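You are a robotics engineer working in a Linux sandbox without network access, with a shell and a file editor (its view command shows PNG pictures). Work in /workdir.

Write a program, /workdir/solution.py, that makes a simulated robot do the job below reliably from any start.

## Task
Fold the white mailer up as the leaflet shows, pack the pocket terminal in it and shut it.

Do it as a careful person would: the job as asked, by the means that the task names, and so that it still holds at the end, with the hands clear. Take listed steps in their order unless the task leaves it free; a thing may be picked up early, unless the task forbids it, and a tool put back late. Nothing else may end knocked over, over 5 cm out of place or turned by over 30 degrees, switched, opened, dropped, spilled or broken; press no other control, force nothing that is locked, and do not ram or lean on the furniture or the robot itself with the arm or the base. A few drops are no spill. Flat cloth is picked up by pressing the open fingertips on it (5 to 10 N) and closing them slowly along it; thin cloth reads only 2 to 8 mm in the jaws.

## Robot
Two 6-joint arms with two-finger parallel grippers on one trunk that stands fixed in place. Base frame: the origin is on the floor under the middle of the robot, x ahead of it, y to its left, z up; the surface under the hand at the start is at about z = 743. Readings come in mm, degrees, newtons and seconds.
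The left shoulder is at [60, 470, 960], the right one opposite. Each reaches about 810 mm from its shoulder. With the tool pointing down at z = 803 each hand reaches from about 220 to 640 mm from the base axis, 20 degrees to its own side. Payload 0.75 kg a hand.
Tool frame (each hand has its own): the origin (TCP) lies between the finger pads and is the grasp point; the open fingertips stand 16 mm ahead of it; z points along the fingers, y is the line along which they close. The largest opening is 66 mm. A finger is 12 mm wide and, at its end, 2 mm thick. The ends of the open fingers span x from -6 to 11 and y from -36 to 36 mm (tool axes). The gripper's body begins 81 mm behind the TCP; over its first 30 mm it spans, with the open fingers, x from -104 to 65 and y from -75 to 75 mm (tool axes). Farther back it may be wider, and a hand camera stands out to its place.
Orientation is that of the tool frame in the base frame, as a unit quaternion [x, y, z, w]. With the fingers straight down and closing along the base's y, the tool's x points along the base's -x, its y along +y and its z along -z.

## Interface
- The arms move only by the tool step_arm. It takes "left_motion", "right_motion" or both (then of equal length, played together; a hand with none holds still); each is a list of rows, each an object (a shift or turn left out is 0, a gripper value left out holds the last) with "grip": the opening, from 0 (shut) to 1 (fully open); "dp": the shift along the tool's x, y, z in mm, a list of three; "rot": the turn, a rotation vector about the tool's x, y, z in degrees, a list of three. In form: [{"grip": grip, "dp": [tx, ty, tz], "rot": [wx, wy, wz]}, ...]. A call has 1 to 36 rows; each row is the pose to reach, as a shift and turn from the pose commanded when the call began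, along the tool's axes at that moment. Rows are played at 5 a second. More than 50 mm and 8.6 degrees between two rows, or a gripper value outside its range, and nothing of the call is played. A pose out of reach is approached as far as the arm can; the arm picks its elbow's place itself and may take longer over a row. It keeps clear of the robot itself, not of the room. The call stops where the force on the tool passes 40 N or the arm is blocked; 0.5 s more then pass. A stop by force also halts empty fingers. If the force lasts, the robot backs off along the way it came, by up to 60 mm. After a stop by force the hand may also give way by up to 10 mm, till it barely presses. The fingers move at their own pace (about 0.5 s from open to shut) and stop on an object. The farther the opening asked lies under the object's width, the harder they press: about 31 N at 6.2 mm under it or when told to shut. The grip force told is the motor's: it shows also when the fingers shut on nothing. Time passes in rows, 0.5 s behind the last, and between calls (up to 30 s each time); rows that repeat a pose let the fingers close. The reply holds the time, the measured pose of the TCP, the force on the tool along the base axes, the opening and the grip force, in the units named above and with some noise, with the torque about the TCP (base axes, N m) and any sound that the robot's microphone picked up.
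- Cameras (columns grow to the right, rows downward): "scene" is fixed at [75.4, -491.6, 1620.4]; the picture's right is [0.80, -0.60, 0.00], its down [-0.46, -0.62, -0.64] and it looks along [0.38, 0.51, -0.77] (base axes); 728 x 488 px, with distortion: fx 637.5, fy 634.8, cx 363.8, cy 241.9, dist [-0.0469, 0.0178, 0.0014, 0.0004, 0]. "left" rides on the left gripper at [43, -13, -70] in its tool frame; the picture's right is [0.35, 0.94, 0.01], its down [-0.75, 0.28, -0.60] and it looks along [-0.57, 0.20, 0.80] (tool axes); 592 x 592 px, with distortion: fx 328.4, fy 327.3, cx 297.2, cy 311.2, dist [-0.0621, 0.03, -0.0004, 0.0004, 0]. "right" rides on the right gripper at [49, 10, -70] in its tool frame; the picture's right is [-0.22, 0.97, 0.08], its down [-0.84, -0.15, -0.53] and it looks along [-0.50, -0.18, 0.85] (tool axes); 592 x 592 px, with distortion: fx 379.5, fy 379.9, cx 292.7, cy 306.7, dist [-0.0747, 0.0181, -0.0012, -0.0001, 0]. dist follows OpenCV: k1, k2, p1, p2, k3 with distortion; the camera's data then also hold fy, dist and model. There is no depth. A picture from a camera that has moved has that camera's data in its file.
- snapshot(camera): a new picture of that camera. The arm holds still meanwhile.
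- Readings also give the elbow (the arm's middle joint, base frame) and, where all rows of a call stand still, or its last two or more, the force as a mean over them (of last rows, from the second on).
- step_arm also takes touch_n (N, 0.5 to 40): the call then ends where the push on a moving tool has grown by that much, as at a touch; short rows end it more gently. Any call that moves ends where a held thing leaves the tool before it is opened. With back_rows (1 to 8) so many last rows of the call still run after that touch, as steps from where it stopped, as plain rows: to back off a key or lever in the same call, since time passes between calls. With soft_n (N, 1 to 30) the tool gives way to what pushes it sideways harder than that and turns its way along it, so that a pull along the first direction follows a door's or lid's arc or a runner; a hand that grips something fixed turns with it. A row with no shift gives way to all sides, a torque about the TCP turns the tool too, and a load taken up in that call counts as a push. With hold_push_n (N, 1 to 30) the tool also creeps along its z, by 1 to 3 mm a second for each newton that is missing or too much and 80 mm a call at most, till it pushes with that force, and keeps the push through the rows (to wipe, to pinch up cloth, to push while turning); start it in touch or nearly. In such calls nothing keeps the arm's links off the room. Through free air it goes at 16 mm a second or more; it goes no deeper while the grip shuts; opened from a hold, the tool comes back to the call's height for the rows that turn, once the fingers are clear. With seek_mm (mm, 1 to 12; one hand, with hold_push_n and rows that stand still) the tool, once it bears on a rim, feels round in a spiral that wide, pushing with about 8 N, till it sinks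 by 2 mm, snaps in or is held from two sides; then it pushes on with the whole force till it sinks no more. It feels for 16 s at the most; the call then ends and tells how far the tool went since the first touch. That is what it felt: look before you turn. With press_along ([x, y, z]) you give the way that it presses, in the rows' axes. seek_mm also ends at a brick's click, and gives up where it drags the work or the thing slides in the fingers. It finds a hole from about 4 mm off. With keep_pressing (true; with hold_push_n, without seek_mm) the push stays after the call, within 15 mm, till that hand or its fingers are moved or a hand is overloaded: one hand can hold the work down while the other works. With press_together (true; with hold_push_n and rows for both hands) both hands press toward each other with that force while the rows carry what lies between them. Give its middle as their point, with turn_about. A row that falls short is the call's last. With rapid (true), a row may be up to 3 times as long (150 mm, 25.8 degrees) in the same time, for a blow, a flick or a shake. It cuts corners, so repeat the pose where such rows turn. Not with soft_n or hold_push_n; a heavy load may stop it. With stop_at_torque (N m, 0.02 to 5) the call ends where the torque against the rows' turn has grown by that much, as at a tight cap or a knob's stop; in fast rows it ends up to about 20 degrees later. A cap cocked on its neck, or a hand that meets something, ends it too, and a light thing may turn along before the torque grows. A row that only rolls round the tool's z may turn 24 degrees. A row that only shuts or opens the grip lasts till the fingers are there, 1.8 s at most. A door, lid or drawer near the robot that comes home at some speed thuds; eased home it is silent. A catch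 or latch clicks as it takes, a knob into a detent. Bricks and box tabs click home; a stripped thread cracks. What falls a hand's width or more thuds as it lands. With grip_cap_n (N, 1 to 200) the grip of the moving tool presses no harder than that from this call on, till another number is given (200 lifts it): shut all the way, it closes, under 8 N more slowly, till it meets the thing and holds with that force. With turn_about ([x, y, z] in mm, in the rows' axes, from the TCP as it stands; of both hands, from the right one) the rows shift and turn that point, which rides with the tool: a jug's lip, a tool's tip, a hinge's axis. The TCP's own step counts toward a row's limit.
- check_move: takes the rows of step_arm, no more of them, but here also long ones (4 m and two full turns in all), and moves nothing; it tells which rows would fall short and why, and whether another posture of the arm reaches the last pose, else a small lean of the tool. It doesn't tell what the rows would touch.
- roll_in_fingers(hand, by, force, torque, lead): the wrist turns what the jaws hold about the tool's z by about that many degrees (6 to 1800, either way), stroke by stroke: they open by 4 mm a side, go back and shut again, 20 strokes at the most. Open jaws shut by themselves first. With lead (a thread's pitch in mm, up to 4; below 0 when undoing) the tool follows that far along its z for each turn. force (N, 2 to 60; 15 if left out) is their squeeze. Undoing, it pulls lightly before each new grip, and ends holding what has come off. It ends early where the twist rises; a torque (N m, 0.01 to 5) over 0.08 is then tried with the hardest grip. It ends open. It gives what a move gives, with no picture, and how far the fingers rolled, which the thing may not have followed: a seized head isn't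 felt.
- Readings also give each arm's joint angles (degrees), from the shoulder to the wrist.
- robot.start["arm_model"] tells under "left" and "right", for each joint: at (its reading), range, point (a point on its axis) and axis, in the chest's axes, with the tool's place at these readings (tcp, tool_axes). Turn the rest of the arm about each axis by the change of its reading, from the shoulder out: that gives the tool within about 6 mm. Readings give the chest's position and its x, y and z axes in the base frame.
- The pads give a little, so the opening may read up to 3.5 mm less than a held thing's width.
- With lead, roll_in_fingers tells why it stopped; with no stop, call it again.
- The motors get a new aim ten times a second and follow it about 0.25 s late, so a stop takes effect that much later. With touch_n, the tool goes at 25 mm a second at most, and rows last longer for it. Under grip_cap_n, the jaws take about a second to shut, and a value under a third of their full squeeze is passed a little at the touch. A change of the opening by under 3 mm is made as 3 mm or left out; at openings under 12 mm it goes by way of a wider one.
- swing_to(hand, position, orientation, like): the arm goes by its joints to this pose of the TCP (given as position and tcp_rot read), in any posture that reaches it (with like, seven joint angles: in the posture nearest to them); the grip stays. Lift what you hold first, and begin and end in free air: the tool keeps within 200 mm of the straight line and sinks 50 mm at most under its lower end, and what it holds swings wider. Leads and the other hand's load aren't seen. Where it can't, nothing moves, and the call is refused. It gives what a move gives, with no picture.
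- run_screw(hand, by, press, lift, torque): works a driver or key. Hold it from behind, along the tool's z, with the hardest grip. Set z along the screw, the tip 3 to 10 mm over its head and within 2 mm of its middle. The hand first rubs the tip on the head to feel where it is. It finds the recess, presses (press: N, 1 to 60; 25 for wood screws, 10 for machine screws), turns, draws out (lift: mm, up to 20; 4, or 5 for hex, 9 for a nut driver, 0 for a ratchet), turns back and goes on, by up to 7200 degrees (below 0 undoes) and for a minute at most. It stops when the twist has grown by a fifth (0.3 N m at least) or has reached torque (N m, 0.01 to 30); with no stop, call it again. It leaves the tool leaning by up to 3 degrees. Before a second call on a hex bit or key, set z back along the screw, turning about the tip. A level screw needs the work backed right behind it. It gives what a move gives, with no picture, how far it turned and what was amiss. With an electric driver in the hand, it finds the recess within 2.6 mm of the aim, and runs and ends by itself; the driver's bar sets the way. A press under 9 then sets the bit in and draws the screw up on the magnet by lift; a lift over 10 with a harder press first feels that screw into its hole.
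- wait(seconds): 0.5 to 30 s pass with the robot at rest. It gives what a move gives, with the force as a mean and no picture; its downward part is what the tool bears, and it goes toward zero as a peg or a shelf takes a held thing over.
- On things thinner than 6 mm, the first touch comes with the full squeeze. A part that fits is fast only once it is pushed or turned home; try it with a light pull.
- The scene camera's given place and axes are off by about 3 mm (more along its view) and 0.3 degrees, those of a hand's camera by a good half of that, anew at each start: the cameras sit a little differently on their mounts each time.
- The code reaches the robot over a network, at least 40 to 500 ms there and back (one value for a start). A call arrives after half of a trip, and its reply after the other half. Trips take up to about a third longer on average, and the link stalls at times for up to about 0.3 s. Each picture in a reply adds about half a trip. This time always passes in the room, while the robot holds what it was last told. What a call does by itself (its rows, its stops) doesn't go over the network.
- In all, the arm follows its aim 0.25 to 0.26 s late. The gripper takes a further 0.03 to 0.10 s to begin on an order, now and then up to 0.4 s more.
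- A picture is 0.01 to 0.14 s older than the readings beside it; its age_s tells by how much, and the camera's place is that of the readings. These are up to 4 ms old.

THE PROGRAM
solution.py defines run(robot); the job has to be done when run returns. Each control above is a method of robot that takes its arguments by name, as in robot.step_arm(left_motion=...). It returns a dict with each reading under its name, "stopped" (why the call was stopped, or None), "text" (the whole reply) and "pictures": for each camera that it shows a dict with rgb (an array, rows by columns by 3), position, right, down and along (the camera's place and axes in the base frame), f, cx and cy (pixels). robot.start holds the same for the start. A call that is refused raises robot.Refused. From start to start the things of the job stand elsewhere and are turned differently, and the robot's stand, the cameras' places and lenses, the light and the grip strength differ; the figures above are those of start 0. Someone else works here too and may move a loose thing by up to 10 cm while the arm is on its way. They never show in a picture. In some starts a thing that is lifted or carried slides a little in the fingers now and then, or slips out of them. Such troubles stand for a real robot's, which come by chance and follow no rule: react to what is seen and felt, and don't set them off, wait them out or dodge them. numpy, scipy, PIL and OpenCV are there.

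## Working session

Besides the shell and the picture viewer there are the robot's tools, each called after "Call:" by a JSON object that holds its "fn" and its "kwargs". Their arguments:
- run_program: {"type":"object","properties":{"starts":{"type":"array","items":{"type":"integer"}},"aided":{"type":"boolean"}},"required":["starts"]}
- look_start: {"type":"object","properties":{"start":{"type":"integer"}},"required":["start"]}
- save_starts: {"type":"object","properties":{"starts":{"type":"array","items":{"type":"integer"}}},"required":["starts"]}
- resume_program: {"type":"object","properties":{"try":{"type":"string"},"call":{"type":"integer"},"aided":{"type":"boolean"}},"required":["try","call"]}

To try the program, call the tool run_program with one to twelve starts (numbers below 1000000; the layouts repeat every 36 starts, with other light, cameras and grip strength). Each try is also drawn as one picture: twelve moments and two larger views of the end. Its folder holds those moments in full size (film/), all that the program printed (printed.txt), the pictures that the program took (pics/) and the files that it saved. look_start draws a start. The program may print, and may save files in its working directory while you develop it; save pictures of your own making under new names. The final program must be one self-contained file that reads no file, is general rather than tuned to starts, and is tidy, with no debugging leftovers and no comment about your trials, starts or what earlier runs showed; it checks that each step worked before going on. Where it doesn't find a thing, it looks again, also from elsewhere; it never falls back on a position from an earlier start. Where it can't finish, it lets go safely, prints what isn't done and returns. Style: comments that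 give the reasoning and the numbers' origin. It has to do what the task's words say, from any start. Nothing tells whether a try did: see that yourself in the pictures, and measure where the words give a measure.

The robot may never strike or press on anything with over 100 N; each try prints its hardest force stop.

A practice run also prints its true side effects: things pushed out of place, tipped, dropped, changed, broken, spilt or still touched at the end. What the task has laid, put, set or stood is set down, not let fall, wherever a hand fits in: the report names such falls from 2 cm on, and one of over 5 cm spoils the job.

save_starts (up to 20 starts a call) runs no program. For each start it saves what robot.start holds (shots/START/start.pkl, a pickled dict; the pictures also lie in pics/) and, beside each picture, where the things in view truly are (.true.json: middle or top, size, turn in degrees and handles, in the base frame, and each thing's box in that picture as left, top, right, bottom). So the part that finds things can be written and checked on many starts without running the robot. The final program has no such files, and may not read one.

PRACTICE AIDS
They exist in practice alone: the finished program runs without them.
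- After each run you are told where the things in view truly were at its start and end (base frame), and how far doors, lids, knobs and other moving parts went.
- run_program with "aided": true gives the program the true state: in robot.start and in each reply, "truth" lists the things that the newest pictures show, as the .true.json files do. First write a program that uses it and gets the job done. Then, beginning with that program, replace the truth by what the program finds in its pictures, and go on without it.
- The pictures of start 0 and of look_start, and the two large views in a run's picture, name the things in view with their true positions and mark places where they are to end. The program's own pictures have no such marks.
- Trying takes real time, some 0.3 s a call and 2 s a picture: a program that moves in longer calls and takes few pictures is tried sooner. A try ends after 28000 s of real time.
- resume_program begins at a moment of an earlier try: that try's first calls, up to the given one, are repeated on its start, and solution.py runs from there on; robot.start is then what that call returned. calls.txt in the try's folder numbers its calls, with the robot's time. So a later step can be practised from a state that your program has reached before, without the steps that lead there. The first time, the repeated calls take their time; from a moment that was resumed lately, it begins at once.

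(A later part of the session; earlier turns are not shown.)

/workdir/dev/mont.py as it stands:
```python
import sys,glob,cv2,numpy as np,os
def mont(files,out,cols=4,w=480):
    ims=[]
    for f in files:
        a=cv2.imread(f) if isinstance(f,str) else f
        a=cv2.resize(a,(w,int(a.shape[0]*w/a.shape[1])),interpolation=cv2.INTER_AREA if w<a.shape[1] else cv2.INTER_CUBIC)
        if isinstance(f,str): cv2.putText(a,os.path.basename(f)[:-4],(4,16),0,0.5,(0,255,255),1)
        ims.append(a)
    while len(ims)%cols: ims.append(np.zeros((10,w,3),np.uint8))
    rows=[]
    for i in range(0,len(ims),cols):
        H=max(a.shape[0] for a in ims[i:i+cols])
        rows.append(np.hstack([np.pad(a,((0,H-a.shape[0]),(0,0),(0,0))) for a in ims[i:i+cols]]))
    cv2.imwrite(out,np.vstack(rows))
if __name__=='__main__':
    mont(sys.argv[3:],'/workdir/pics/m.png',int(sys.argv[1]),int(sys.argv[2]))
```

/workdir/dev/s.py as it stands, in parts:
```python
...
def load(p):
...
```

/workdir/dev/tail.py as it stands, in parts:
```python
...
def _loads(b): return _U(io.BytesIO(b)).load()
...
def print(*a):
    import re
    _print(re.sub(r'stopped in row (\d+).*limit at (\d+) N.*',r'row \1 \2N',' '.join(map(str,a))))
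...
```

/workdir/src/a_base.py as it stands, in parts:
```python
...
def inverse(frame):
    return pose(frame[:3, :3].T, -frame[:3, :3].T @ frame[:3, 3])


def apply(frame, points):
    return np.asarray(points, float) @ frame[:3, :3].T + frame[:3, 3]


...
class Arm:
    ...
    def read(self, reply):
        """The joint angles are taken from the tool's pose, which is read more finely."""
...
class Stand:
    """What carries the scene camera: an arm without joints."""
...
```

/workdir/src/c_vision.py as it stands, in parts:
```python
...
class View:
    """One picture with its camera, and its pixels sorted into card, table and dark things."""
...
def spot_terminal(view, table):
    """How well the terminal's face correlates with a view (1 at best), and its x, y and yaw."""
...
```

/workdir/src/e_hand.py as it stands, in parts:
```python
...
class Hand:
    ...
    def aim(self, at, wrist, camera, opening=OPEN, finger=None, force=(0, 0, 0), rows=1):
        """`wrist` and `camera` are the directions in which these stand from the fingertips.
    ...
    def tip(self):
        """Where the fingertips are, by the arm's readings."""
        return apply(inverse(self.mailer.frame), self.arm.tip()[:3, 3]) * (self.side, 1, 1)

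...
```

```bash
cd /workdir/dev && cat > t310.py <<'E'
exec(open('s.py').read())
d='/workdir/runs/092_start310/pics/'
ims=[]
for n in ('041','043','046','066','068','071'):
    p=json.load(open(d+n+'_right.json')); bgr=cv2.imread(d+n+'_right.png'); p['rgb']=bgr[...,::-1]
    v=View(p,Stand())
    res=[]
    for tb in (728,734,740):
        s,pl=spot_terminal(v,tb); res.append((round(s,2),pl))
    print(n,p['position'],res)
E
python t310.py; sed -n 33,46p /workdir/runs/092_start310/calls.txt; grep -n "" /workdir/runs/092_start307/printed.txt
```

```text
041 [480.9, -137.3, 932.6] [(0.78, array([ 528., -140., -162.])), (0.78, array([ 528., -140., -162.])), (0.78, array([ 528., -140., -162.]))]
043 [477.2, -140.6, 896.0] [(0.76, array([ 527., -140., -161.])), (0.76, array([ 527., -140., -161.])), (0.76, array([ 527., -140., -161.]))]
046 [476.5, -141.3, 862.4] [(0.36, array([629., -20.,   3.])), (0.74, array([ 526., -139., -162.])), (0.74, array([ 526., -139., -162.]))]
066 [573.3, -132.9, 935.8] [(0.82, array([ 525., -137., -161.])), (0.82, array([ 525., -137., -161.])), (0.82, array([ 525., -137., -161.]))]
068 [570.1, -136.9, 898.8] [(0.82, array([ 524., -137., -161.])), (0.82, array([ 524., -137., -161.])), (0.82, array([ 524., -137., -161.]))]
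071 [571.3, -136.6, 865.2] [(0.79, array([ 523., -137., -161.])), (0.79, array([ 523., -137., -161.])), (0.57, array([ 535., -133., -161.]))]
33 56.5 s snapshot
34 59.0 s step_arm
35 59.4 s snapshot
36 61.9 s step_arm
37 62.3 s snapshot
38 65.4 s step_arm
39 66.9 s step_arm
40 68.3 s step_arm
41 69.7 s step_arm
42 71.2 s step_arm
43 73.8 s swing_to
44 74.1 s snapshot
45 77.3 s swing_to
46 77.6 s snapshot
1:raising the long walls: something is in the way of the right hand
2:Done: the terminal is in the folded mailer, and its lid is shut.
```

```bash
cd /workdir/dev && cat ct.py; cat > lat.py <<'E'
exec(open('s.py').read())
for d in sorted(glob.glob('/workdir/runs/08[3-9]_*')+glob.glob('/workdir/runs/090_*')):
    try: log=pickle.load(open(d+'/log.pkl','rb'))
    except Exception as e: continue
    row=[]
    for i,l in enumerate(log[:-1]):
        w=str(l['where'])
        if 'carry_terminal' in w and 'advance' in w:
            try: j=_loads(log[i+1]['state'])
            except Exception as e: break
            a=j.rig.last_moved
            m=apply(inverse(a.aim.pose),a.tip()[:3,3])
            row.append('%.1f'%m[1])
    if row: print(d.split('/')[-1],' '.join(row))
E
python lat.py
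```

```text
# ct.py run : the terminal's carries
exec(open('s.py').read())
for r in sys.argv[1:]:
  log=pickle.load(open(rundir(r)+'/log.pkl','rb'));print(r)
  for i,l in enumerate(log):
    if 'carry_terminal' in l['where'] and 'view' not in l['where'] and 'overviews' not in l['where']:
        j=_loads(log[i+1]['state']) if l['r']['pictures'] else _loads(l['state'])
        if l['r']['pictures']:
            t=[v for v in l['r'].get('truth',[]) if 'terminal' in v['name']]
            print(i+1,'pic',j.terminal,[(x['centre'],x['yaw']) for x in t])
        elif 'advance' in l['where'] or 'advance' in log[i-1]['where']:
            a=j.rig.last_moved;B=inverse(planar(*j.terminal,j.mailer.table))
            print(i+1,a.name[0],np.round((B@a.aim.pose)[:3,3]),'tip',(B@a.tip())[:3,3],'z',np.round((B@a.aim.pose)[:3,2],2),'x',np.round((B@a.aim.pose)[:3,0],2),'F',np.round(B[:3,:3]@a.force),'T',l['r'][a.name+'_ft_torque'],'w',a.width,'STOP'*bool(l['r']['stopped']))
085_start106 1.2 0.3 -0.2 0.6 -1.4 0.4 -0.0 -0.0 0.2 1.6 0.1 -0.1
085_start137 -0.3 -1.1 -1.1 -0.9 -0.2 0.7 0.4 0.4
085_start150 0.1 -0.8 2.4 2.3 -0.2 0.1 0.4 0.7
085_start181 -0.2 0.2 -0.2 -0.3 -1.1 0.2 0.0 -0.1
085_start23 -0.5 -0.9 -1.0 -0.6 0.9 0.8 -0.6 -0.4
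085_start28 -1.0 -0.8 -0.9 -0.9 1.4 1.1 1.0 0.7 -0.9 -1.0 1.3 1.3
086_start106 0.1 -0.4 0.5 1.8 1.5 0.3 0.8
087_start216 -1.5 0.4 1.8 0.5
087_start219 0.2 -1.2 -1.3 -0.6 0.2 0.2 0.0 0.4
087_start220 -1.7 -1.6 -1.4 -0.5 -0.7 -0.3 -0.5 -0.0
087_start221 0.1 1.0 0.1 0.3 -0.4 -0.1 0.3 -0.8
087_start226 -3.7 -4.1 -3.6 -2.9 -0.3 -0.3 -0.1 0.3
087_start228 0.5 0.9 -0.2 -0.1 -0.2 -0.0 -0.8 1.2 1.3 -1.4 -1.0
090_start254 0.5 -1.4 -1.7 -1.7 0.3 -1.2 -0.3 0.0
090_start259 0.5 -0.9 0.0 -0.3 -0.9 -0.8 -1.9 1.1
090_start260 1.1 1.1 0.5 1.3 1.0 0.8 1.1 0.1
090_start261 0.7 -0.7 0.5 1.0 -2.1 0.2 0.8 1.1 -1.0 -0.7 -0.2 -0.6
090_start262 1.5 1.8 0.6 1.2 -1.6 -0.8 -0.8 -0.3
090_start263 -0.6 -1.2 -0.2 -0.9 -2.0 -2.5 -3.8 0.0
```

Call:
{"fn": "run_program", "kwargs": {"starts": [314,315,316,317,318,319,320,321,322,323]}}

```text
start 314: the program ran to its end; ended at 1064 s after 425 calls; force stops 0; side effects: none; picture: runs/093_start314/film.png
truly, at the start (base frame, mm): white mailer middle [319.0, 159.0, 745.0], turned -116.0 degrees; pocket terminal middle [472.0, -108.0, 757.0], turned -26.0 degrees; white mailer inside top [322.0, 157.0, 746.0], turned -116.0 degrees; white mailer left outer wall middle [372.0, 269.0, 745.0], turned to 0.0 degrees (shut 90.0, open 0.0); white mailer left wall top middle [384.0, 294.0, 745.0], turned to 0.0 degrees (shut 90.0, open 0.0); white mailer left back ear middle [442.0, 230.0, 745.0], turned to 0.0 degrees (shut 90.0, open 0.0); white mailer left inner wall middle [396.0, 319.0, 745.0], turned to 0.0 degrees (shut 90.0, open 0.0); white mailer right back ear middle [340.0, 18.0, 745.0], turned to 0.0 degrees (shut 90.0, open 0.0); white mailer right lid wing middle [421.0, -9.0, 745.0], turned to 0.0 degrees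 (shut 90.0, open 0.0); white mailer left front ear middle [298.0, 300.0, 745.0], turned to -0.0 degrees (shut 90.0, open 0.0); white mailer right inner wall middle [241.0, -2.0, 745.0], turned to 0.0 degrees (shut 90.0, open 0.0); white mailer right wall top middle [253.0, 24.0, 745.0], turned to 0.0 degrees (shut 90.0, open 0.0); white mailer left lid wing middle [514.0, 183.0, 745.0], turned to 0.0 degrees (shut 90.0, open 0.0); white mailer back wall middle [393.0, 123.0, 745.0], turned to -0.0 degrees (shut 90.0, open 0.0); white mailer right outer wall middle [266.0, 49.0, 745.0], turned to 0.0 degrees (shut 90.0, open 0.0); white mailer front wall middle [245.0, 194.0, 745.0], turned to 0.0 degrees (shut 90.0, open 0.0)
truly, at the end (base frame, mm): white mailer left wall top middle [352.0, 145.0, 797.0], turned to 87.5 degrees (shut 90.0, open 0.0); white mailer right wall top middle [357.0, -43.0, 797.0], turned to 89.1 degrees (shut 90.0, open 0.0); white mailer left lid wing middle [351.0, 139.0, 775.0], turned to 87.9 degrees (shut 90.0, open 0.0); white mailer right lid wing middle [356.0, -37.0, 775.0], turned to 88.0 degrees (shut 90.0, open 0.0); white mailer left outer wall middle [352.0, 147.0, 771.0], turned to 89.5 degrees (shut 90.0, open 0.0); white mailer right outer wall middle [357.0, -45.0, 771.0], turned to 89.5 degrees (shut 90.0, open 0.0); white mailer left inner wall middle [353.0, 142.0, 772.0], turned to 92.6 degrees (shut 90.0, open 0.0); white mailer right inner wall middle [357.0, -40.0, 771.0], turned to 91.0 degrees (shut 90.0, open 0.0); white mailer lid middle [355.0, 51.0, 795.0], turned to 91.0 degrees (shut 90.0, open 0.0); white mailer back wall middle [410.0, 52.0, 771.0], turned to 91.2 degrees (shut 90.0, open 0.0); white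 mailer front wall middle [298.0, 50.0, 771.0], turned to 89.3 degrees (shut 90.0, open 0.0); white mailer tuck flap middle [300.0, 50.0, 770.0], turned to 88.5 degrees (shut 90.0, open 0.0); mailer leaflet middle [734.0, 133.0, 877.0], turned -88.0 degrees; stripe reader middle [334.0, -453.0, 749.0], turned -111.0 degrees; flat battery middle [486.0, -440.0, 749.0], turned -60.0 degrees; round speaker middle [449.0, -509.0, 748.0], turned -99.0 degrees
truly, parts that move: white mailer left outer wall turns from 90 (shut) to 0 (open) degrees: 0 at the start, 0 to 90.5 on the way, 89.5 at the end; white mailer left wall top turns from 90 (shut) to 0 (open) degrees: 0 at the start, -0.4 to 102.6 on the way, 87.5 at the end; white mailer left back ear turns from 90 (shut) to 0 (open) degrees: 0 at the start, -13 to 165.4 on the way, 89.5 at the end; white mailer left inner wall turns from 90 (shut) to 0 (open) degrees: 0 at the start, 0 to 104 on the way, 92.6 at the end; white mailer right back ear turns from 90 (shut) to 0 (open) degrees: 0 at the start, -11.1 to 166.2 on the way, 89.5 at the end; white mailer right lid wing turns from 90 (shut) to 0 (open) degrees: 0 at the start, 0 to 120.5 on the way, 88 at the end; white mailer left front ear turns from 90 (shut) to 0 (open) degrees: -0 at the start, -52 to 168.7 on the way, 89.5 at the end; white mailer right inner wall turns from 90 (shut) to 0 (open) degrees: 0 at the start, 0 to 105.6 on the way, 91 at the end
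putting the terminal aside: the terminal is not in sight
bringing the blank between the hands: the left arm has no posture for the push
bringing the blank between the hands: the left arm has no posture for the push
Done: the terminal is in the folded mailer, and its lid is shut.

start 315: the program ran to its end; ended at 924 s after 398 calls; force stops 0; side effects: none; picture: runs/093_start315/film.png
truly, at the start (base frame, mm): white mailer middle [313.0, 202.0, 741.0], turned -77.0 degrees; pocket terminal middle [513.0, 25.0, 754.0], turned -119.0 degrees; white mailer inside top [317.0, 203.0, 742.0], turned -77.0 degrees; white mailer right inner wall middle [353.0, 28.0, 741.0], turned to 0.0 degrees (shut 90.0, open 0.0); white mailer left back ear middle [365.0, 335.0, 741.0], turned to 0.0 degrees (shut 90.0, open 0.0); white mailer right wall top middle [347.0, 55.0, 741.0], turned to 0.0 degrees (shut 90.0, open 0.0); white mailer left inner wall middle [273.0, 375.0, 741.0], turned to 0.0 degrees (shut 90.0, open 0.0); white mailer left wall top middle [279.0, 348.0, 741.0], turned to 0.0 degrees (shut 90.0, open 0.0); white mailer right outer wall middle [340.0, 83.0, 741.0], turned to 0.0 degrees (shut 90.0, open 0.0); white mailer left lid wing middle [450.0, 343.0, 741.0], turned to 0.0 degrees (shut 90.0, open 0.0); white mailer left outer wall middle [285.0, 321.0, 741.0], turned to 0.0 degrees (shut 90.0, open 0.0); white mailer right front ear middle [261.0, 69.0, 741.0], turned to -0.0 degrees (shut 90.0, open 0.0); white mailer right back ear middle [418.0, 105.0, 741.0], turned to 0.0 degrees (shut 90.0, open 0.0); white mailer left front ear middle [208.0, 298.0, 741.0], turned to -0.0 degrees (shut 90.0, open 0.0); white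 mailer back wall middle [393.0, 220.0, 741.0], turned to -0.0 degrees (shut 90.0, open 0.0); white mailer lid middle [472.0, 239.0, 741.0], turned to -0.0 degrees (shut 90.0, open 0.0)
truly, at the end (base frame, mm): white mailer right wall top middle [360.0, -43.0, 793.0], turned to 89.8 degrees (shut 90.0, open 0.0); white mailer left wall top middle [346.0, 144.0, 793.0], turned to 88.7 degrees (shut 90.0, open 0.0); white mailer right lid wing middle [358.0, -37.0, 772.0], turned to 88.8 degrees (shut 90.0, open 0.0); white mailer right outer wall middle [360.0, -45.0, 767.0], turned to 89.5 degrees (shut 90.0, open 0.0); white mailer left lid wing middle [345.0, 138.0, 772.0], turned to 87.8 degrees (shut 90.0, open 0.0); white mailer right inner wall middle [360.0, -40.0, 768.0], turned to 89.4 degrees (shut 90.0, open 0.0); white mailer left outer wall middle [346.0, 146.0, 767.0], turned to 89.5 degrees (shut 90.0, open 0.0); white mailer left inner wall middle [346.0, 141.0, 768.0], turned to 91.4 degrees (shut 90.0, open 0.0); white mailer lid middle [353.0, 50.0, 791.0], turned to 90.8 degrees (shut 90.0, open 0.0); white mailer back wall middle [408.0, 55.0, 767.0], turned to 91.4 degrees (shut 90.0, open 0.0); white mailer front wall middle [297.0, 46.0, 767.0], turned to 89.1 degrees (shut 90.0, open 0.0); white mailer tuck flap middle [299.0, 46.0, 766.0], turned to 88.7 degrees (shut 90.0, open 0.0); flat battery middle [444.0, -355.0, 745.0], turned -75.0 degrees; stripe reader middle [300.0, -372.0, 745.0], turned -84.0 degrees; round speaker middle [397.0, -410.0, 744.0], turned -109.0 degrees; mailer leaflet middle [677.0, 352.0, 873.0], turned -75.0 degrees
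truly, parts that move: white mailer right inner wall turns from 90 (shut) to 0 (open) degrees: 0 at the start, 0 to 105.4 on the way, 89.4 at the end; white mailer left back ear turns from 90 (shut) to 0 (open) degrees: 0 at the start, -13 to 161.4 on the way, 89.5 at the end; white mailer right wall top turns from 90 (shut) to 0 (open) degrees: 0 at the start, -0.5 to 102.6 on the way, 89.8 at the end; white mailer left inner wall turns from 90 (shut) to 0 (open) degrees: 0 at the start, 0 to 105.8 on the way, 91.4 at the end; white mailer left wall top turns from 90 (shut) to 0 (open) degrees: 0 at the start, -0.4 to 102.5 on the way, 88.7 at the end; white mailer right outer wall turns from 90 (shut) to 0 (open) degrees: 0 at the start, 0 to 90.5 on the way, 89.5 at the end; white mailer left lid wing turns from 90 (shut) to 0 (open) degrees: 0 at the start, -1.3 to 118.8 on the way, 87.8 at the end; white mailer left outer wall turns from 90 (shut) to 0 (open) degrees: 0 at the start, 0 to 90.5 on the way, 89.5 at the end
putting the terminal aside: the terminal is not in sight
Done: the terminal is in the folded mailer, and its lid is shut.

start 316: the program ran to its end; ended at 808 s after 382 calls; force stops 0; side effects: none; picture: runs/093_start316/film.png
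truly, at the start (base frame, mm): white mailer middle [301.0, 129.0, 739.0], turned -91.0 degrees; pocket terminal middle [369.0, -178.0, 751.0], turned 101.0 degrees; white mailer inside top [305.0, 129.0, 740.0], turned -91.0 degrees; white mailer left back ear middle [383.0, 245.0, 739.0], turned to 0.0 degrees (shut 90.0, open 0.0); white mailer left wall top middle [304.0, 279.0, 739.0], turned to 0.0 degrees (shut 90.0, open 0.0); white mailer left outer wall middle [303.0, 251.0, 739.0], turned to 0.0 degrees (shut 90.0, open 0.0); white mailer left inner wall middle [304.0, 307.0, 739.0], turned to 0.0 degrees (shut 90.0, open 0.0); white mailer left lid wing middle [468.0, 232.0, 739.0], turned to 0.0 degrees (shut 90.0, open 0.0); white mailer back wall middle [383.0, 127.0, 739.0], turned to -0.0 degrees (shut 90.0, open 0.0); white mailer right inner wall middle [297.0, -49.0, 739.0], turned to 0.0 degrees (shut 90.0, open 0.0); white mailer left front ear middle [222.0, 248.0, 739.0], turned to -0.0 degrees (shut 90.0, open 0.0); white mailer lid middle [463.0, 125.0, 739.0], turned to -0.0 degrees (shut 90.0, open 0.0); white mailer right wall top middle [298.0, -22.0, 739.0], turned to 0.0 degrees (shut 90.0, open 0.0); white mailer right outer wall middle [298.0, 7.0, 739.0], turned to 0.0 degrees (shut 90.0, open 0.0); white mailer right back ear middle [379.0, 9.0, 739.0], turned to 0.0 degrees (shut 90.0, open 0.0); white mailer front wall middle [219.0, 130.0, 739.0], turned to 0.0 degrees (shut 90.0, open 0.0)
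truly, at the end (base frame, mm): white mailer right wall top middle [372.0, -38.0, 791.0], turned to 89.1 degrees (shut 90.0, open 0.0); white mailer left wall top middle [356.0, 149.0, 791.0], turned to 88.9 degrees (shut 90.0, open 0.0); white mailer right lid wing middle [370.0, -33.0, 769.0], turned to 87.9 degrees (shut 90.0, open 0.0); white mailer right outer wall middle [373.0, -41.0, 765.0], turned to 89.5 degrees (shut 90.0, open 0.0); white mailer right inner wall middle [372.0, -36.0, 765.0], turned to 91.2 degrees (shut 90.0, open 0.0); white mailer left lid wing middle [355.0, 143.0, 769.0], turned to 87.8 degrees (shut 90.0, open 0.0); white mailer left outer wall middle [356.0, 151.0, 765.0], turned to 89.5 degrees (shut 90.0, open 0.0); white mailer left inner wall middle [356.0, 146.0, 765.0], turned to 91.3 degrees (shut 90.0, open 0.0); white mailer lid middle [364.0, 55.0, 789.0], turned to 90.8 degrees (shut 90.0, open 0.0); white mailer back wall middle [419.0, 60.0, 765.0], turned to 91.4 degrees (shut 90.0, open 0.0); white mailer front wall middle [308.0, 50.0, 765.0], turned to 89.1 degrees (shut 90.0, open 0.0); white mailer tuck flap middle [310.0, 50.0, 764.0], turned to 88.7 degrees (shut 90.0, open 0.0); mailer leaflet middle [724.0, 88.0, 871.0], turned -85.0 degrees; round speaker middle [471.0, -449.0, 742.0], turned -129.0 degrees
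truly, parts that move: white mailer left back ear turns from 90 (shut) to 0 (open) degrees: 0 at the start, -12.3 to 162.4 on the way, 89.5 at the end; white mailer left wall top turns from 90 (shut) to 0 (open) degrees: 0 at the start, -0.4 to 100.8 on the way, 88.9 at the end; white mailer left outer wall turns from 90 (shut) to 0 (open) degrees: 0 at the start, 0 to 90.5 on the way, 89.5 at the end; white mailer left inner wall turns from 90 (shut) to 0 (open) degrees: 0 at the start, 0 to 103.2 on the way, 91.3 at the end; white mailer left lid wing turns from 90 (shut) to 0 (open) degrees: 0 at the start, -1.3 to 119.3 on the way, 87.8 at the end; white mailer back wall turns from 90 (shut) to 0 (open) degrees: -0 at the start, -0 to 145.5 on the way, 91.4 at the end; white mailer right inner wall turns from 90 (shut) to 0 (open) degrees: 0 at the start, 0 to 106.5 on the way, 91.2 at the end; white mailer left front ear turns from 90 (shut) to 0 (open) degrees: -0 at the start, -48.3 to 170.8 on the way, 89.5 at the end
Done: the terminal is in the folded mailer, and its lid is shut.

start 317: the program ran to its end; ended at 838 s after 392 calls; force stops 0; side effects: none; picture: runs/093_start317/film.png
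truly, at the start (base frame, mm): white mailer middle [352.0, 146.0, 748.0], turned -87.0 degrees; pocket terminal middle [342.0, -97.0, 761.0], turned 70.0 degrees; white mailer inside top [356.0, 146.0, 749.0], turned -87.0 degrees; white mailer right inner wall middle [362.0, -32.0, 747.0], turned to -0.0 degrees (shut 90.0, open 0.0); white mailer right wall top middle [361.0, -4.0, 748.0], turned to -0.0 degrees (shut 90.0, open 0.0); white mailer right outer wall middle [359.0, 24.0, 748.0], turned to -0.0 degrees (shut 90.0, open 0.0); white mailer right front ear middle [278.0, 23.0, 747.0], turned to 0.0 degrees (shut 90.0, open 0.0); white mailer right back ear middle [439.0, 33.0, 748.0], turned to -0.0 degrees (shut 90.0, open 0.0); white mailer left back ear middle [425.0, 268.0, 748.0], turned to -0.0 degrees (shut 90.0, open 0.0); white mailer left inner wall middle [341.0, 323.0, 748.0], turned to -0.0 degrees (shut 90.0, open 0.0); white mailer left lid wing middle [510.0, 262.0, 748.0], turned to -0.0 degrees (shut 90.0, open 0.0); white mailer left wall top middle [343.0, 296.0, 748.0], turned to -0.0 degrees (shut 90.0, open 0.0); white mailer left outer wall middle [344.0, 267.0, 748.0], turned to -0.0 degrees (shut 90.0, open 0.0); white mailer front wall middle [270.0, 141.0, 747.0], turned to 0.0 degrees (shut 90.0, open 0.0); white mailer right lid wing middle [523.0, 49.0, 748.0], turned to -0.0 degrees (shut 90.0, open 0.0); white mailer back wall middle [434.0, 151.0, 748.0], turned to -0.0 degrees (shut 90.0, open 0.0)
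truly, at the end (base frame, mm): white mailer right wall top middle [370.0, -44.0, 799.0], turned to 92.6 degrees (shut 90.0, open 0.0); white mailer left wall top middle [349.0, 143.0, 799.0], turned to 89.2 degrees (shut 90.0, open 0.0); white mailer right lid wing middle [368.0, -38.0, 778.0], turned to 88.8 degrees (shut 90.0, open 0.0); white mailer right outer wall middle [370.0, -46.0, 774.0], turned to 89.5 degrees (shut 90.0, open 0.0); white mailer left lid wing middle [348.0, 137.0, 778.0], turned to 87.8 degrees (shut 90.0, open 0.0); white mailer right inner wall middle [369.0, -41.0, 774.0], turned to 86.6 degrees (shut 90.0, open 0.0); white mailer left outer wall middle [349.0, 145.0, 774.0], turned to 89.5 degrees (shut 90.0, open 0.0); white mailer left inner wall middle [350.0, 140.0, 774.0], turned to 91.0 degrees (shut 90.0, open 0.0); white mailer lid middle [359.0, 49.0, 797.0], turned to 90.7 degrees (shut 90.0, open 0.0); white mailer back wall middle [415.0, 55.0, 773.0], turned to 91.5 degrees (shut 90.0, open 0.0); white mailer front wall middle [304.0, 43.0, 773.0], turned to 89.0 degrees (shut 90.0, open 0.0); white mailer tuck flap middle [306.0, 43.0, 772.0], turned to 88.8 degrees (shut 90.0, open 0.0); flat battery middle [548.0, -350.0, 751.0], turned -107.0 degrees; stripe reader middle [348.0, -409.0, 751.0], turned -75.0 degrees; round speaker middle [435.0, -418.0, 750.0], turned -99.0 degrees; mailer leaflet middle [735.0, 235.0, 879.0], turned -85.0 degrees
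truly, parts that move: white mailer right inner wall turns from 90 (shut) to 0 (open) degrees: -0 at the start, -0 to 107.7 on the way, 86.6 at the end; white mailer right wall top turns from 90 (shut) to 0 (open) degrees: -0 at the start, -0.6 to 100.7 on the way, 92.6 at the end; white mailer right outer wall turns from 90 (shut) to 0 (open) degrees: -0 at the start, -0 to 90.5 on the way, 89.5 at the end; white mailer right front ear turns from 90 (shut) to 0 (open) degrees: 0 at the start, -42.7 to 172 on the way, 89.5 at the end; white mailer right back ear turns from 90 (shut) to 0 (open) degrees: -0 at the start, -12.4 to 164.5 on the way, 89.5 at the end; white mailer left back ear turns from 90 (shut) to 0 (open) degrees: -0 at the start, -14.2 to 161.5 on the way, 89.5 at the end; white mailer left inner wall turns from 90 (shut) to 0 (open) degrees: -0 at the start, -0 to 112.1 on the way, 91 at the end; white mailer left lid wing turns from 90 (shut) to 0 (open) degrees: -0 at the start, -1.3 to 119.9 on the way, 87.8 at the end
Done: the terminal is in the folded mailer, and its lid is shut.

start 318: the program ran to its end; ended at 868 s after 432 calls; force stops 0; side effects: none; picture: runs/093_start318/film.png
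truly, at the start (base frame, mm): white mailer middle [380.0, 271.0, 732.0], turned -92.0 degrees; pocket terminal middle [329.0, -143.0, 744.0], turned 3.0 degrees; white mailer inside top [384.0, 271.0, 733.0], turned -92.0 degrees; white mailer right inner wall middle [375.0, 93.0, 732.0], turned to 0.0 degrees (shut 90.0, open 0.0); white mailer right front ear middle [296.0, 156.0, 732.0], turned to -0.0 degrees (shut 90.0, open 0.0); white mailer right wall top middle [376.0, 121.0, 732.0], turned to 0.0 degrees (shut 90.0, open 0.0); white mailer right outer wall middle [377.0, 149.0, 732.0], turned to 0.0 degrees (shut 90.0, open 0.0); white mailer right back ear middle [457.0, 151.0, 732.0], turned to 0.0 degrees (shut 90.0, open 0.0); white mailer front wall middle [299.0, 273.0, 732.0], turned to 0.0 degrees (shut 90.0, open 0.0); white mailer left front ear middle [303.0, 391.0, 732.0], turned to -0.0 degrees (shut 90.0, open 0.0); white mailer left outer wall middle [384.0, 393.0, 732.0], turned to 0.0 degrees (shut 90.0, open 0.0); white mailer left wall top middle [385.0, 421.0, 732.0], turned to 0.0 degrees (shut 90.0, open 0.0); white mailer left inner wall middle [386.0, 449.0, 732.0], turned to 0.0 degrees (shut 90.0, open 0.0); white mailer right lid wing middle [542.0, 159.0, 732.0], turned to 0.0 degrees (shut 90.0, open 0.0); white mailer left back ear middle [464.0, 386.0, 732.0], turned to 0.0 degrees (shut 90.0, open 0.0); white mailer back wall middle [462.0, 269.0, 732.0], turned to -0.0 degrees (shut 90.0, open 0.0)
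truly, at the end (base frame, mm): white mailer right wall top middle [370.0, -30.0, 784.0], turned to 87.8 degrees (shut 90.0, open 0.0); white mailer left wall top middle [346.0, 156.0, 784.0], turned to 88.1 degrees (shut 90.0, open 0.0); white mailer right lid wing middle [368.0, -24.0, 762.0], turned to 88.1 degrees (shut 90.0, open 0.0); white mailer right outer wall middle [370.0, -32.0, 758.0], turned to 89.5 degrees (shut 90.0, open 0.0); white mailer right inner wall middle [370.0, -27.0, 758.0], turned to 92.3 degrees (shut 90.0, open 0.0); white mailer left lid wing middle [346.0, 150.0, 762.0], turned to 87.9 degrees (shut 90.0, open 0.0); white mailer left outer wall middle [345.0, 158.0, 758.0], turned to 89.5 degrees (shut 90.0, open 0.0); white mailer left inner wall middle [346.0, 154.0, 758.0], turned to 92.1 degrees (shut 90.0, open 0.0); white mailer lid middle [358.0, 63.0, 782.0], turned to 91.5 degrees (shut 90.0, open 0.0); white mailer back wall middle [413.0, 70.0, 758.0], turned to 90.7 degrees (shut 90.0, open 0.0); white mailer front wall middle [302.0, 56.0, 757.0], turned to 89.4 degrees (shut 90.0, open 0.0); white mailer tuck flap middle [304.0, 56.0, 757.0], turned to 88.0 degrees (shut 90.0, open 0.0); round speaker middle [390.0, -370.0, 735.0], turned -139.0 degrees; stripe reader middle [311.0, -404.0, 736.0], turned -100.0 degrees; flat battery middle [546.0, -379.0, 736.0], turned -60.0 degrees; mailer leaflet middle [722.0, 112.0, 864.0], turned -102.0 degrees
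truly, parts that move: white mailer right inner wall turns from 90 (shut) to 0 (open) degrees: 0 at the start, 0 to 106.8 on the way, 92.3 at the end; white mailer right front ear turns from 90 (shut) to 0 (open) degrees: -0 at the start, -48.6 to 172 on the way, 89.5 at the end; white mailer right wall top turns from 90 (shut) to 0 (open) degrees: 0 at the start, -0.6 to 100.2 on the way, 87.8 at the end; white mailer right outer wall turns from 90 (shut) to 0 (open) degrees: 0 at the start, 0 to 90.5 on the way, 89.5 at the end; white mailer right back ear turns from 90 (shut) to 0 (open) degrees: 0 at the start, -10.7 to 166.8 on the way, 89.5 at the end; white mailer front wall turns from 90 (shut) to 0 (open) degrees: 0 at the start, -0.5 to 154.9 on the way, 89.4 at the end; white mailer left front ear turns from 90 (shut) to 0 (open) degrees: -0 at the start, -48.6 to 171.3 on the way, 89.5 at the end; white mailer left outer wall turns from 90 (shut) to 0 (open) degrees: 0 at the start, 0 to 90.5 on the way, 89.5 at the end
putting the terminal aside: stopped in row 6 (right hand): the held thing left the tool; the commanded pose is now the measured one
Done: the terminal is in the folded mailer, and its lid is shut.

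start 319: the program ran to its end; ended at 874 s after 432 calls; force stops 0; side effects: none; picture: runs/093_start319/film.png
truly, at the start (base frame, mm): white mailer middle [277.0, 40.0, 741.0], turned -76.0 degrees; pocket terminal middle [502.0, -148.0, 754.0], turned -152.0 degrees; white mailer inside top [281.0, 41.0, 742.0], turned -76.0 degrees; white mailer right inner wall middle [320.0, -133.0, 741.0], turned to 0.0 degrees (shut 90.0, open 0.0); white mailer right wall top middle [314.0, -106.0, 741.0], turned to 0.0 degrees (shut 90.0, open 0.0); white mailer left back ear middle [327.0, 173.0, 741.0], turned to 0.0 degrees (shut 90.0, open 0.0); white mailer left outer wall middle [248.0, 158.0, 741.0], turned to 0.0 degrees (shut 90.0, open 0.0); white mailer right back ear middle [384.0, -55.0, 741.0], turned to 0.0 degrees (shut 90.0, open 0.0); white mailer right outer wall middle [307.0, -79.0, 741.0], turned to 0.0 degrees (shut 90.0, open 0.0); white mailer left wall top middle [241.0, 186.0, 741.0], turned to 0.0 degrees (shut 90.0, open 0.0); white mailer left lid wing middle [412.0, 183.0, 741.0], turned to 0.0 degrees (shut 90.0, open 0.0); white mailer left inner wall middle [234.0, 213.0, 741.0], turned to 0.0 degrees (shut 90.0, open 0.0); white mailer back wall middle [357.0, 60.0, 741.0], turned to -0.0 degrees (shut 90.0, open 0.0); white mailer right lid wing middle [463.0, -24.0, 741.0], turned to 0.0 degrees (shut 90.0, open 0.0); white mailer lid middle [435.0, 79.0, 741.0], turned to -0.0 degrees (shut 90.0, open 0.0); white mailer right front ear middle [228.0, -94.0, 741.0], turned to -0.0 degrees (shut 90.0, open 0.0)
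truly, at the end (base frame, mm): white mailer right wall top middle [348.0, -41.0, 793.0], turned to 90.7 degrees (shut 90.0, open 0.0); white mailer left wall top middle [347.0, 146.0, 793.0], turned to 89.7 degrees (shut 90.0, open 0.0); white mailer right lid wing middle [346.0, -36.0, 772.0], turned to 87.9 degrees (shut 90.0, open 0.0); white mailer left lid wing middle [346.0, 141.0, 772.0], turned to 87.8 degrees (shut 90.0, open 0.0); white mailer right outer wall middle [348.0, -43.0, 768.0], turned to 89.5 degrees (shut 90.0, open 0.0); white mailer left outer wall middle [347.0, 149.0, 768.0], turned to 89.5 degrees (shut 90.0, open 0.0); white mailer right inner wall middle [348.0, -39.0, 768.0], turned to 89.4 degrees (shut 90.0, open 0.0); white mailer left inner wall middle [347.0, 144.0, 768.0], turned to 90.4 degrees (shut 90.0, open 0.0); white mailer lid middle [347.0, 53.0, 791.0], turned to 90.7 degrees (shut 90.0, open 0.0); white mailer back wall middle [403.0, 53.0, 767.0], turned to 91.4 degrees (shut 90.0, open 0.0); white mailer front wall middle [291.0, 52.0, 767.0], turned to 89.0 degrees (shut 90.0, open 0.0); white mailer tuck flap middle [293.0, 52.0, 766.0], turned to 88.8 degrees (shut 90.0, open 0.0); mailer leaflet middle [676.0, 208.0, 873.0], turned -83.0 degrees; round speaker middle [309.0, -405.0, 745.0], turned -54.0 degrees; stripe reader middle [241.0, -418.0, 745.0], turned -110.0 degrees; flat battery middle [464.0, -429.0, 746.0], turned -74.0 degrees
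truly, parts that move: white mailer right inner wall turns from 90 (shut) to 0 (open) degrees: 0 at the start, 0 to 105.7 on the way, 89.4 at the end; white mailer right wall top turns from 90 (shut) to 0 (open) degrees: 0 at the start, -0.6 to 103 on the way, 90.7 at the end; white mailer left back ear turns from 90 (shut) to 0 (open) degrees: 0 at the start, -13.5 to 166.4 on the way, 89.5 at the end; white mailer left outer wall turns from 90 (shut) to 0 (open) degrees: 0 at the start, -0.1 to 90.5 on the way, 89.5 at the end; white mailer right back ear turns from 90 (shut) to 0 (open) degrees: 0 at the start, -11.2 to 160.8 on the way, 89.5 at the end; white mailer right outer wall turns from 90 (shut) to 0 (open) degrees: 0 at the start, 0 to 90.5 on the way, 89.5 at the end; white mailer left wall top turns from 90 (shut) to 0 (open) degrees: 0 at the start, -0.4 to 101 on the way, 89.7 at the end; white mailer left lid wing turns from 90 (shut) to 0 (open) degrees: 0 at the start, -2.7 to 120 on the way, 87.8 at the end
raising the long walls: a place is out of the left arm's reach
packing the terminal: the terminal is not in sight
Done: the terminal is in the folded mailer, and its lid is shut.

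start 320: the program ran to its end; ended at 1025 s after 429 calls; force stops 0; side effects: none; picture: runs/093_start320/film.png
truly, at the start (base frame, mm): white mailer middle [433.0, 206.0, 733.0], turned -66.0 degrees; pocket terminal middle [641.0, -107.0, 746.0], turned -89.0 degrees; white mailer inside top [437.0, 208.0, 734.0], turned -66.0 degrees; lower shell middle [371.0, -654.0, 745.0], turned -115.0 degrees; tested board middle [523.0, -557.0, 752.0], turned -63.0 degrees; white mailer left outer wall middle [385.0, 318.0, 733.0], turned to 0.0 degrees (shut 90.0, open 0.0); white mailer left wall top middle [373.0, 344.0, 733.0], turned to 0.0 degrees (shut 90.0, open 0.0); board rest middle [523.0, -557.0, 739.0], turned -63.0 degrees; white mailer left inner wall middle [362.0, 370.0, 733.0], turned to 0.0 degrees (shut 90.0, open 0.0); white mailer left back ear middle [460.0, 346.0, 733.0], turned to 0.0 degrees (shut 90.0, open 0.0); aerial frame middle [314.0, -477.0, 738.0], turned -87.0 degrees; white mailer left front ear middle [312.0, 282.0, 733.0], turned to -0.0 degrees (shut 90.0, open 0.0); white mailer left lid wing middle [542.0, 370.0, 733.0], turned to 0.0 degrees (shut 90.0, open 0.0); white mailer back wall middle [509.0, 239.0, 733.0], turned to -0.0 degrees (shut 90.0, open 0.0); white mailer front wall middle [358.0, 174.0, 733.0], turned to 0.0 degrees (shut 90.0, open 0.0); white mailer lid middle [583.0, 271.0, 733.0], turned to -0.0 degrees (shut 90.0, open 0.0)
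truly, at the end (base frame, mm): white mailer right wall top middle [374.0, -38.0, 785.0], turned to 90.8 degrees (shut 90.0, open 0.0); white mailer left wall top middle [356.0, 149.0, 785.0], turned to 89.1 degrees (shut 90.0, open 0.0); white mailer right lid wing middle [372.0, -32.0, 764.0], turned to 88.8 degrees (shut 90.0, open 0.0); white mailer right outer wall middle [374.0, -40.0, 759.0], turned to 89.5 degrees (shut 90.0, open 0.0); white mailer right inner wall middle [374.0, -35.0, 760.0], turned to 88.4 degrees (shut 90.0, open 0.0); white mailer left lid wing middle [356.0, 143.0, 764.0], turned to 87.9 degrees (shut 90.0, open 0.0); white mailer left outer wall middle [356.0, 151.0, 759.0], turned to 89.5 degrees (shut 90.0, open 0.0); white mailer left inner wall middle [357.0, 146.0, 760.0], turned to 91.0 degrees (shut 90.0, open 0.0); white mailer lid middle [365.0, 55.0, 783.0], turned to 91.1 degrees (shut 90.0, open 0.0); white mailer back wall middle [420.0, 60.0, 759.0], turned to 91.1 degrees (shut 90.0, open 0.0); white mailer front wall middle [309.0, 50.0, 759.0], turned to 89.3 degrees (shut 90.0, open 0.0); white mailer tuck flap middle [311.0, 50.0, 758.0], turned to 88.4 degrees (shut 90.0, open 0.0); round speaker middle [410.0, -388.0, 737.0], turned -128.0 degrees; stripe reader middle [353.0, -396.0, 737.0], turned -117.0 degrees; flat battery middle [502.0, -414.0, 737.0], turned -66.0 degrees; aerial frame middle [314.0, -477.0, 738.0], turned -87.0 degrees
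truly, parts that move: white mailer left outer wall turns from 90 (shut) to 0 (open) degrees: 0 at the start, 0 to 90.5 on the way, 89.5 at the end; white mailer left wall top turns from 90 (shut) to 0 (open) degrees: 0 at the start, -0.4 to 102.4 on the way, 89.1 at the end; white mailer left inner wall turns from 90 (shut) to 0 (open) degrees: 0 at the start, 0 to 106.1 on the way, 91 at the end; white mailer left back ear turns from 90 (shut) to 0 (open) degrees: 0 at the start, -12.8 to 161.1 on the way, 89.5 at the end; white mailer left front ear turns from 90 (shut) to 0 (open) degrees: -0 at the start, -44.5 to 168.1 on the way, 89.5 at the end; white mailer left lid wing turns from 90 (shut) to 0 (open) degrees: 0 at the start, -1.3 to 118.4 on the way, 87.9 at the end; white mailer back wall turns from 90 (shut) to 0 (open) degrees: -0 at the start, -0 to 145.7 on the way, 91.1 at the end; white mailer front wall turns from 90 (shut) to 0 (open) degrees: 0 at the start, 0 to 154 on the way, 89.3 at the end
Done: the terminal is in the folded mailer, and its lid is shut.

start 321: the program ran to its end; ended at 893 s after 398 calls; force stops 0; side effects: none; picture: runs/093_start321/film.png
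truly, at the start (base frame, mm): white mailer middle [255.0, 202.0, 732.0], turned -83.0 degrees; pocket terminal middle [342.0, -176.0, 744.0], turned 93.0 degrees; white mailer inside top [259.0, 202.0, 733.0], turned -83.0 degrees; white mailer left lid wing middle [407.0, 326.0, 732.0], turned to 0.0 degrees (shut 90.0, open 0.0); white mailer left back ear middle [322.0, 328.0, 732.0], turned to 0.0 degrees (shut 90.0, open 0.0); white mailer left inner wall middle [235.0, 379.0, 732.0], turned to 0.0 degrees (shut 90.0, open 0.0); white mailer left wall top middle [238.0, 351.0, 732.0], turned to 0.0 degrees (shut 90.0, open 0.0); white mailer left outer wall middle [242.0, 323.0, 732.0], turned to 0.0 degrees (shut 90.0, open 0.0); white mailer lid middle [417.0, 220.0, 732.0], turned to -0.0 degrees (shut 90.0, open 0.0); white mailer back wall middle [337.0, 211.0, 732.0], turned to -0.0 degrees (shut 90.0, open 0.0); white mailer tuck flap middle [494.0, 229.0, 732.0], turned to -0.0 degrees (shut 90.0, open 0.0); white mailer right inner wall middle [276.0, 25.0, 732.0], turned to 0.0 degrees (shut 90.0, open 0.0); white mailer right wall top middle [272.0, 52.0, 732.0], turned to 0.0 degrees (shut 90.0, open 0.0); white mailer right outer wall middle [269.0, 81.0, 732.0], turned to 0.0 degrees (shut 90.0, open 0.0); white mailer left front ear middle [162.0, 310.0, 732.0], turned to -0.0 degrees (shut 90.0, open 0.0); white mailer right front ear middle [189.0, 75.0, 732.0], turned to -0.0 degrees (shut 90.0, open 0.0)
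truly, at the end (base frame, mm): white mailer right wall top middle [364.0, -36.0, 784.0], turned to 88.8 degrees (shut 90.0, open 0.0); white mailer left wall top middle [350.0, 151.0, 784.0], turned to 87.8 degrees (shut 90.0, open 0.0); white mailer right lid wing middle [362.0, -31.0, 762.0], turned to 88.1 degrees (shut 90.0, open 0.0); white mailer right outer wall middle [364.0, -39.0, 758.0], turned to 89.5 degrees (shut 90.0, open 0.0); white mailer right inner wall middle [364.0, -34.0, 758.0], turned to 91.2 degrees (shut 90.0, open 0.0); white mailer left lid wing middle [349.0, 145.0, 762.0], turned to 87.8 degrees (shut 90.0, open 0.0); white mailer left outer wall middle [350.0, 153.0, 758.0], turned to 89.5 degrees (shut 90.0, open 0.0); white mailer left inner wall middle [350.0, 148.0, 758.0], turned to 92.4 degrees (shut 90.0, open 0.0); white mailer lid middle [357.0, 57.0, 782.0], turned to 90.7 degrees (shut 90.0, open 0.0); white mailer back wall middle [412.0, 61.0, 758.0], turned to 91.4 degrees (shut 90.0, open 0.0); white mailer front wall middle [301.0, 53.0, 757.0], turned to 89.0 degrees (shut 90.0, open 0.0); white mailer tuck flap middle [303.0, 53.0, 756.0], turned to 88.8 degrees (shut 90.0, open 0.0); flat battery middle [375.0, -367.0, 735.0], turned -96.0 degrees; mailer leaflet middle [689.0, 183.0, 863.0], turned -102.0 degrees; stripe reader middle [224.0, -373.0, 735.0], turned -139.0 degrees; round speaker middle [309.0, -428.0, 735.0], turned -56.0 degrees
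truly, parts that move: white mailer left lid wing turns from 90 (shut) to 0 (open) degrees: 0 at the start, -1.7 to 118.5 on the way, 87.8 at the end; white mailer left back ear turns from 90 (shut) to 0 (open) degrees: 0 at the start, -12.2 to 161.1 on the way, 89.5 at the end; white mailer left inner wall turns from 90 (shut) to 0 (open) degrees: 0 at the start, 0 to 105.6 on the way, 92.4 at the end; white mailer left wall top turns from 90 (shut) to 0 (open) degrees: 0 at the start, -0.4 to 97.4 on the way, 87.8 at the end; white mailer left outer wall turns from 90 (shut) to 0 (open) degrees: 0 at the start, 0 to 90.5 on the way, 89.5 at the end; white mailer lid turns from 90 (shut) to 0 (open) degrees: -0 at the start, -23.8 to 90.7 on the way, 90.7 at the end; white mailer back wall turns from 90 (shut) to 0 (open) degrees: -0 at the start, -0 to 145.5 on the way, 91.4 at the end; white mailer tuck flap turns from 90 (shut) to 0 (open) degrees: -0 at the start, -0 to 117.2 on the way, 88.8 at the end
Done: the terminal is in the folded mailer, and its lid is shut.

start 322: the program ran to its end; ended at 806 s after 395 calls; force stops 0; side effects: none; picture: runs/093_start322/film.png
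truly, at the start (base frame, mm): white mailer middle [315.0, 120.0, 744.0], turned -64.0 degrees; pocket terminal middle [423.0, -258.0, 757.0], turned -134.0 degrees; white mailer inside top [318.0, 122.0, 745.0], turned -64.0 degrees; white mailer back wall middle [388.0, 157.0, 744.0], turned to -0.0 degrees (shut 90.0, open 0.0); white mailer left outer wall middle [260.0, 229.0, 744.0], turned to 0.0 degrees (shut 90.0, open 0.0); white mailer left back ear middle [334.0, 262.0, 744.0], turned to 0.0 degrees (shut 90.0, open 0.0); white mailer right front ear middle [295.0, -21.0, 744.0], turned to -0.0 degrees (shut 90.0, open 0.0); white mailer left wall top middle [248.0, 255.0, 744.0], turned to 0.0 degrees (shut 90.0, open 0.0); white mailer front wall middle [242.0, 84.0, 744.0], turned to 0.0 degrees (shut 90.0, open 0.0); white mailer left front ear middle [190.0, 190.0, 744.0], turned to -0.0 degrees (shut 90.0, open 0.0); white mailer left inner wall middle [235.0, 280.0, 744.0], turned to 0.0 degrees (shut 90.0, open 0.0); white mailer lid middle [461.0, 193.0, 744.0], turned to -0.0 degrees (shut 90.0, open 0.0); white mailer right inner wall middle [394.0, -39.0, 744.0], turned to 0.0 degrees (shut 90.0, open 0.0); white mailer right wall top middle [382.0, -14.0, 744.0], turned to 0.0 degrees (shut 90.0, open 0.0); white mailer left lid wing middle [415.0, 289.0, 744.0], turned to 0.0 degrees (shut 90.0, open 0.0); white mailer right outer wall middle [369.0, 11.0, 744.0], turned to 0.0 degrees (shut 90.0, open 0.0)
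truly, at the end (base frame, mm): white mailer right wall top middle [384.0, -40.0, 796.0], turned to 88.8 degrees (shut 90.0, open 0.0); white mailer left wall top middle [359.0, 146.0, 796.0], turned to 88.0 degrees (shut 90.0, open 0.0); white mailer right lid wing middle [382.0, -35.0, 775.0], turned to 88.0 degrees (shut 90.0, open 0.0); white mailer right outer wall middle [385.0, -42.0, 770.0], turned to 89.5 degrees (shut 90.0, open 0.0); white mailer right inner wall middle [384.0, -37.0, 771.0], turned to 91.3 degrees (shut 90.0, open 0.0); white mailer left lid wing middle [358.0, 140.0, 775.0], turned to 88.0 degrees (shut 90.0, open 0.0); white mailer left outer wall middle [359.0, 148.0, 770.0], turned to 89.5 degrees (shut 90.0, open 0.0); white mailer left inner wall middle [359.0, 143.0, 771.0], turned to 92.1 degrees (shut 90.0, open 0.0); white mailer lid middle [372.0, 53.0, 794.0], turned to 90.9 degrees (shut 90.0, open 0.0); white mailer back wall middle [427.0, 60.0, 770.0], turned to 91.3 degrees (shut 90.0, open 0.0); white mailer front wall middle [316.0, 45.0, 770.0], turned to 89.1 degrees (shut 90.0, open 0.0); white mailer tuck flap middle [318.0, 46.0, 769.0], turned to 88.6 degrees (shut 90.0, open 0.0); mailer leaflet middle [722.0, 112.0, 876.0], turned -95.0 degrees; round speaker middle [343.0, -488.0, 748.0], turned -50.0 degrees
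truly, parts that move: white mailer back wall turns from 90 (shut) to 0 (open) degrees: -0 at the start, -0 to 146.3 on the way, 91.3 at the end; white mailer left outer wall turns from 90 (shut) to 0 (open) degrees: 0 at the start, 0 to 90.5 on the way, 89.5 at the end; white mailer left back ear turns from 90 (shut) to 0 (open) degrees: 0 at the start, -14 to 164.4 on the way, 89.5 at the end; white mailer right front ear turns from 90 (shut) to 0 (open) degrees: -0 at the start, -53.7 to 171.6 on the way, 89.5 at the end; white mailer left wall top turns from 90 (shut) to 0 (open) degrees: 0 at the start, -0.4 to 98.8 on the way, 88 at the end; white mailer front wall turns from 90 (shut) to 0 (open) degrees: 0 at the start, 0 to 156.3 on the way, 89.1 at the end; white mailer left front ear turns from 90 (shut) to 0 (open) degrees: -0 at the start, -53.7 to 167.2 on the way, 89.5 at the end; white mailer left inner wall turns from 90 (shut) to 0 (open) degrees: 0 at the start, 0 to 106.9 on the way, 92.1 at the end
Done: the terminal is in the folded mailer, and its lid is shut.

start 323: the program ran to its end; ended at 894 s after 405 calls; force stops 0; side effects: none; picture: runs/093_start323/film.png
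truly, at the start (base frame, mm): white mailer middle [259.0, 124.0, 733.0], turned -99.0 degrees; pocket terminal middle [417.0, -110.0, 745.0], turned 106.0 degrees; white mailer inside top [262.0, 123.0, 734.0], turned -99.0 degrees; white mailer right back ear middle [320.0, -5.0, 733.0], turned to 0.0 degrees (shut 90.0, open 0.0); white mailer left back ear middle [356.0, 228.0, 733.0], turned to 0.0 degrees (shut 90.0, open 0.0); white mailer right lid wing middle [405.0, -7.0, 733.0], turned to 0.0 degrees (shut 90.0, open 0.0); white mailer left lid wing middle [438.0, 204.0, 733.0], turned to 0.0 degrees (shut 90.0, open 0.0); white mailer right inner wall middle [231.0, -52.0, 733.0], turned to 0.0 degrees (shut 90.0, open 0.0); white mailer right wall top middle [235.0, -25.0, 733.0], turned to 0.0 degrees (shut 90.0, open 0.0); white mailer right outer wall middle [240.0, 3.0, 733.0], turned to 0.0 degrees (shut 90.0, open 0.0); white mailer left wall top middle [282.0, 272.0, 733.0], turned to 0.0 degrees (shut 90.0, open 0.0); white mailer left outer wall middle [277.0, 244.0, 733.0], turned to 0.0 degrees (shut 90.0, open 0.0); white mailer left inner wall middle [286.0, 300.0, 733.0], turned to 0.0 degrees (shut 90.0, open 0.0); white mailer back wall middle [340.0, 111.0, 733.0], turned to -0.0 degrees (shut 90.0, open 0.0); white mailer lid middle [419.0, 98.0, 733.0], turned to -0.0 degrees (shut 90.0, open 0.0); white mailer left front ear middle [197.0, 252.0, 733.0], turned to -0.0 degrees (shut 90.0, open 0.0)
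truly, at the end (base frame, mm): white mailer right wall top middle [372.0, -38.0, 785.0], turned to 87.7 degrees (shut 90.0, open 0.0); white mailer left wall top middle [354.0, 148.0, 785.0], turned to 88.4 degrees (shut 90.0, open 0.0); white mailer right lid wing middle [370.0, -33.0, 763.0], turned to 87.9 degrees (shut 90.0, open 0.0); white mailer right outer wall middle [373.0, -40.0, 759.0], turned to 89.5 degrees (shut 90.0, open 0.0); white mailer right inner wall middle [372.0, -36.0, 759.0], turned to 92.4 degrees (shut 90.0, open 0.0); white mailer left lid wing middle [353.0, 143.0, 763.0], turned to 87.9 degrees (shut 90.0, open 0.0); white mailer left outer wall middle [353.0, 151.0, 759.0], turned to 89.5 degrees (shut 90.0, open 0.0); white mailer left inner wall middle [354.0, 146.0, 759.0], turned to 91.7 degrees (shut 90.0, open 0.0); white mailer lid middle [363.0, 55.0, 783.0], turned to 90.8 degrees (shut 90.0, open 0.0); white mailer back wall middle [418.0, 61.0, 759.0], turned to 91.4 degrees (shut 90.0, open 0.0); white mailer front wall middle [307.0, 50.0, 758.0], turned to 89.1 degrees (shut 90.0, open 0.0); white mailer tuck flap middle [309.0, 50.0, 757.0], turned to 88.7 degrees (shut 90.0, open 0.0); mailer leaflet middle [705.0, 111.0, 864.0], turned -87.0 degrees; round speaker middle [317.0, -459.0, 736.0], turned -132.0 degrees; stripe reader middle [268.0, -454.0, 736.0], turned -65.0 degrees; flat battery middle [439.0, -498.0, 737.0], turned -103.0 degrees
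truly, parts that move: white mailer right back ear turns from 90 (shut) to 0 (open) degrees: 0 at the start, -9.9 to 164 on the way, 89.5 at the end; white mailer left back ear turns from 90 (shut) to 0 (open) degrees: 0 at the start, -11.6 to 162.1 on the way, 89.5 at the end; white mailer right lid wing turns from 90 (shut) to 0 (open) degrees: 0 at the start, 0 to 122.7 on the way, 87.9 at the end; white mailer left lid wing turns from 90 (shut) to 0 (open) degrees: 0 at the start, -1.3 to 121.1 on the way, 87.9 at the end; white mailer right inner wall turns from 90 (shut) to 0 (open) degrees: 0 at the start, 0 to 107.3 on the way, 92.4 at the end; white mailer right wall top turns from 90 (shut) to 0 (open) degrees: 0 at the start, -0.7 to 102.6 on the way, 87.7 at the end; white mailer right outer wall turns from 90 (shut) to 0 (open) degrees: 0 at the start, 0 to 90.5 on the way, 89.5 at the end; white mailer left wall top turns from 90 (shut) to 0 (open) degrees: 0 at the start, -0.4 to 101.5 on the way, 88.4 at the end
bringing the blank between the hands: the left arm has no posture for the push
bringing the blank between the hands: the left arm has no posture for the push
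Done: the terminal is in the folded mailer, and its lid is shut.
```

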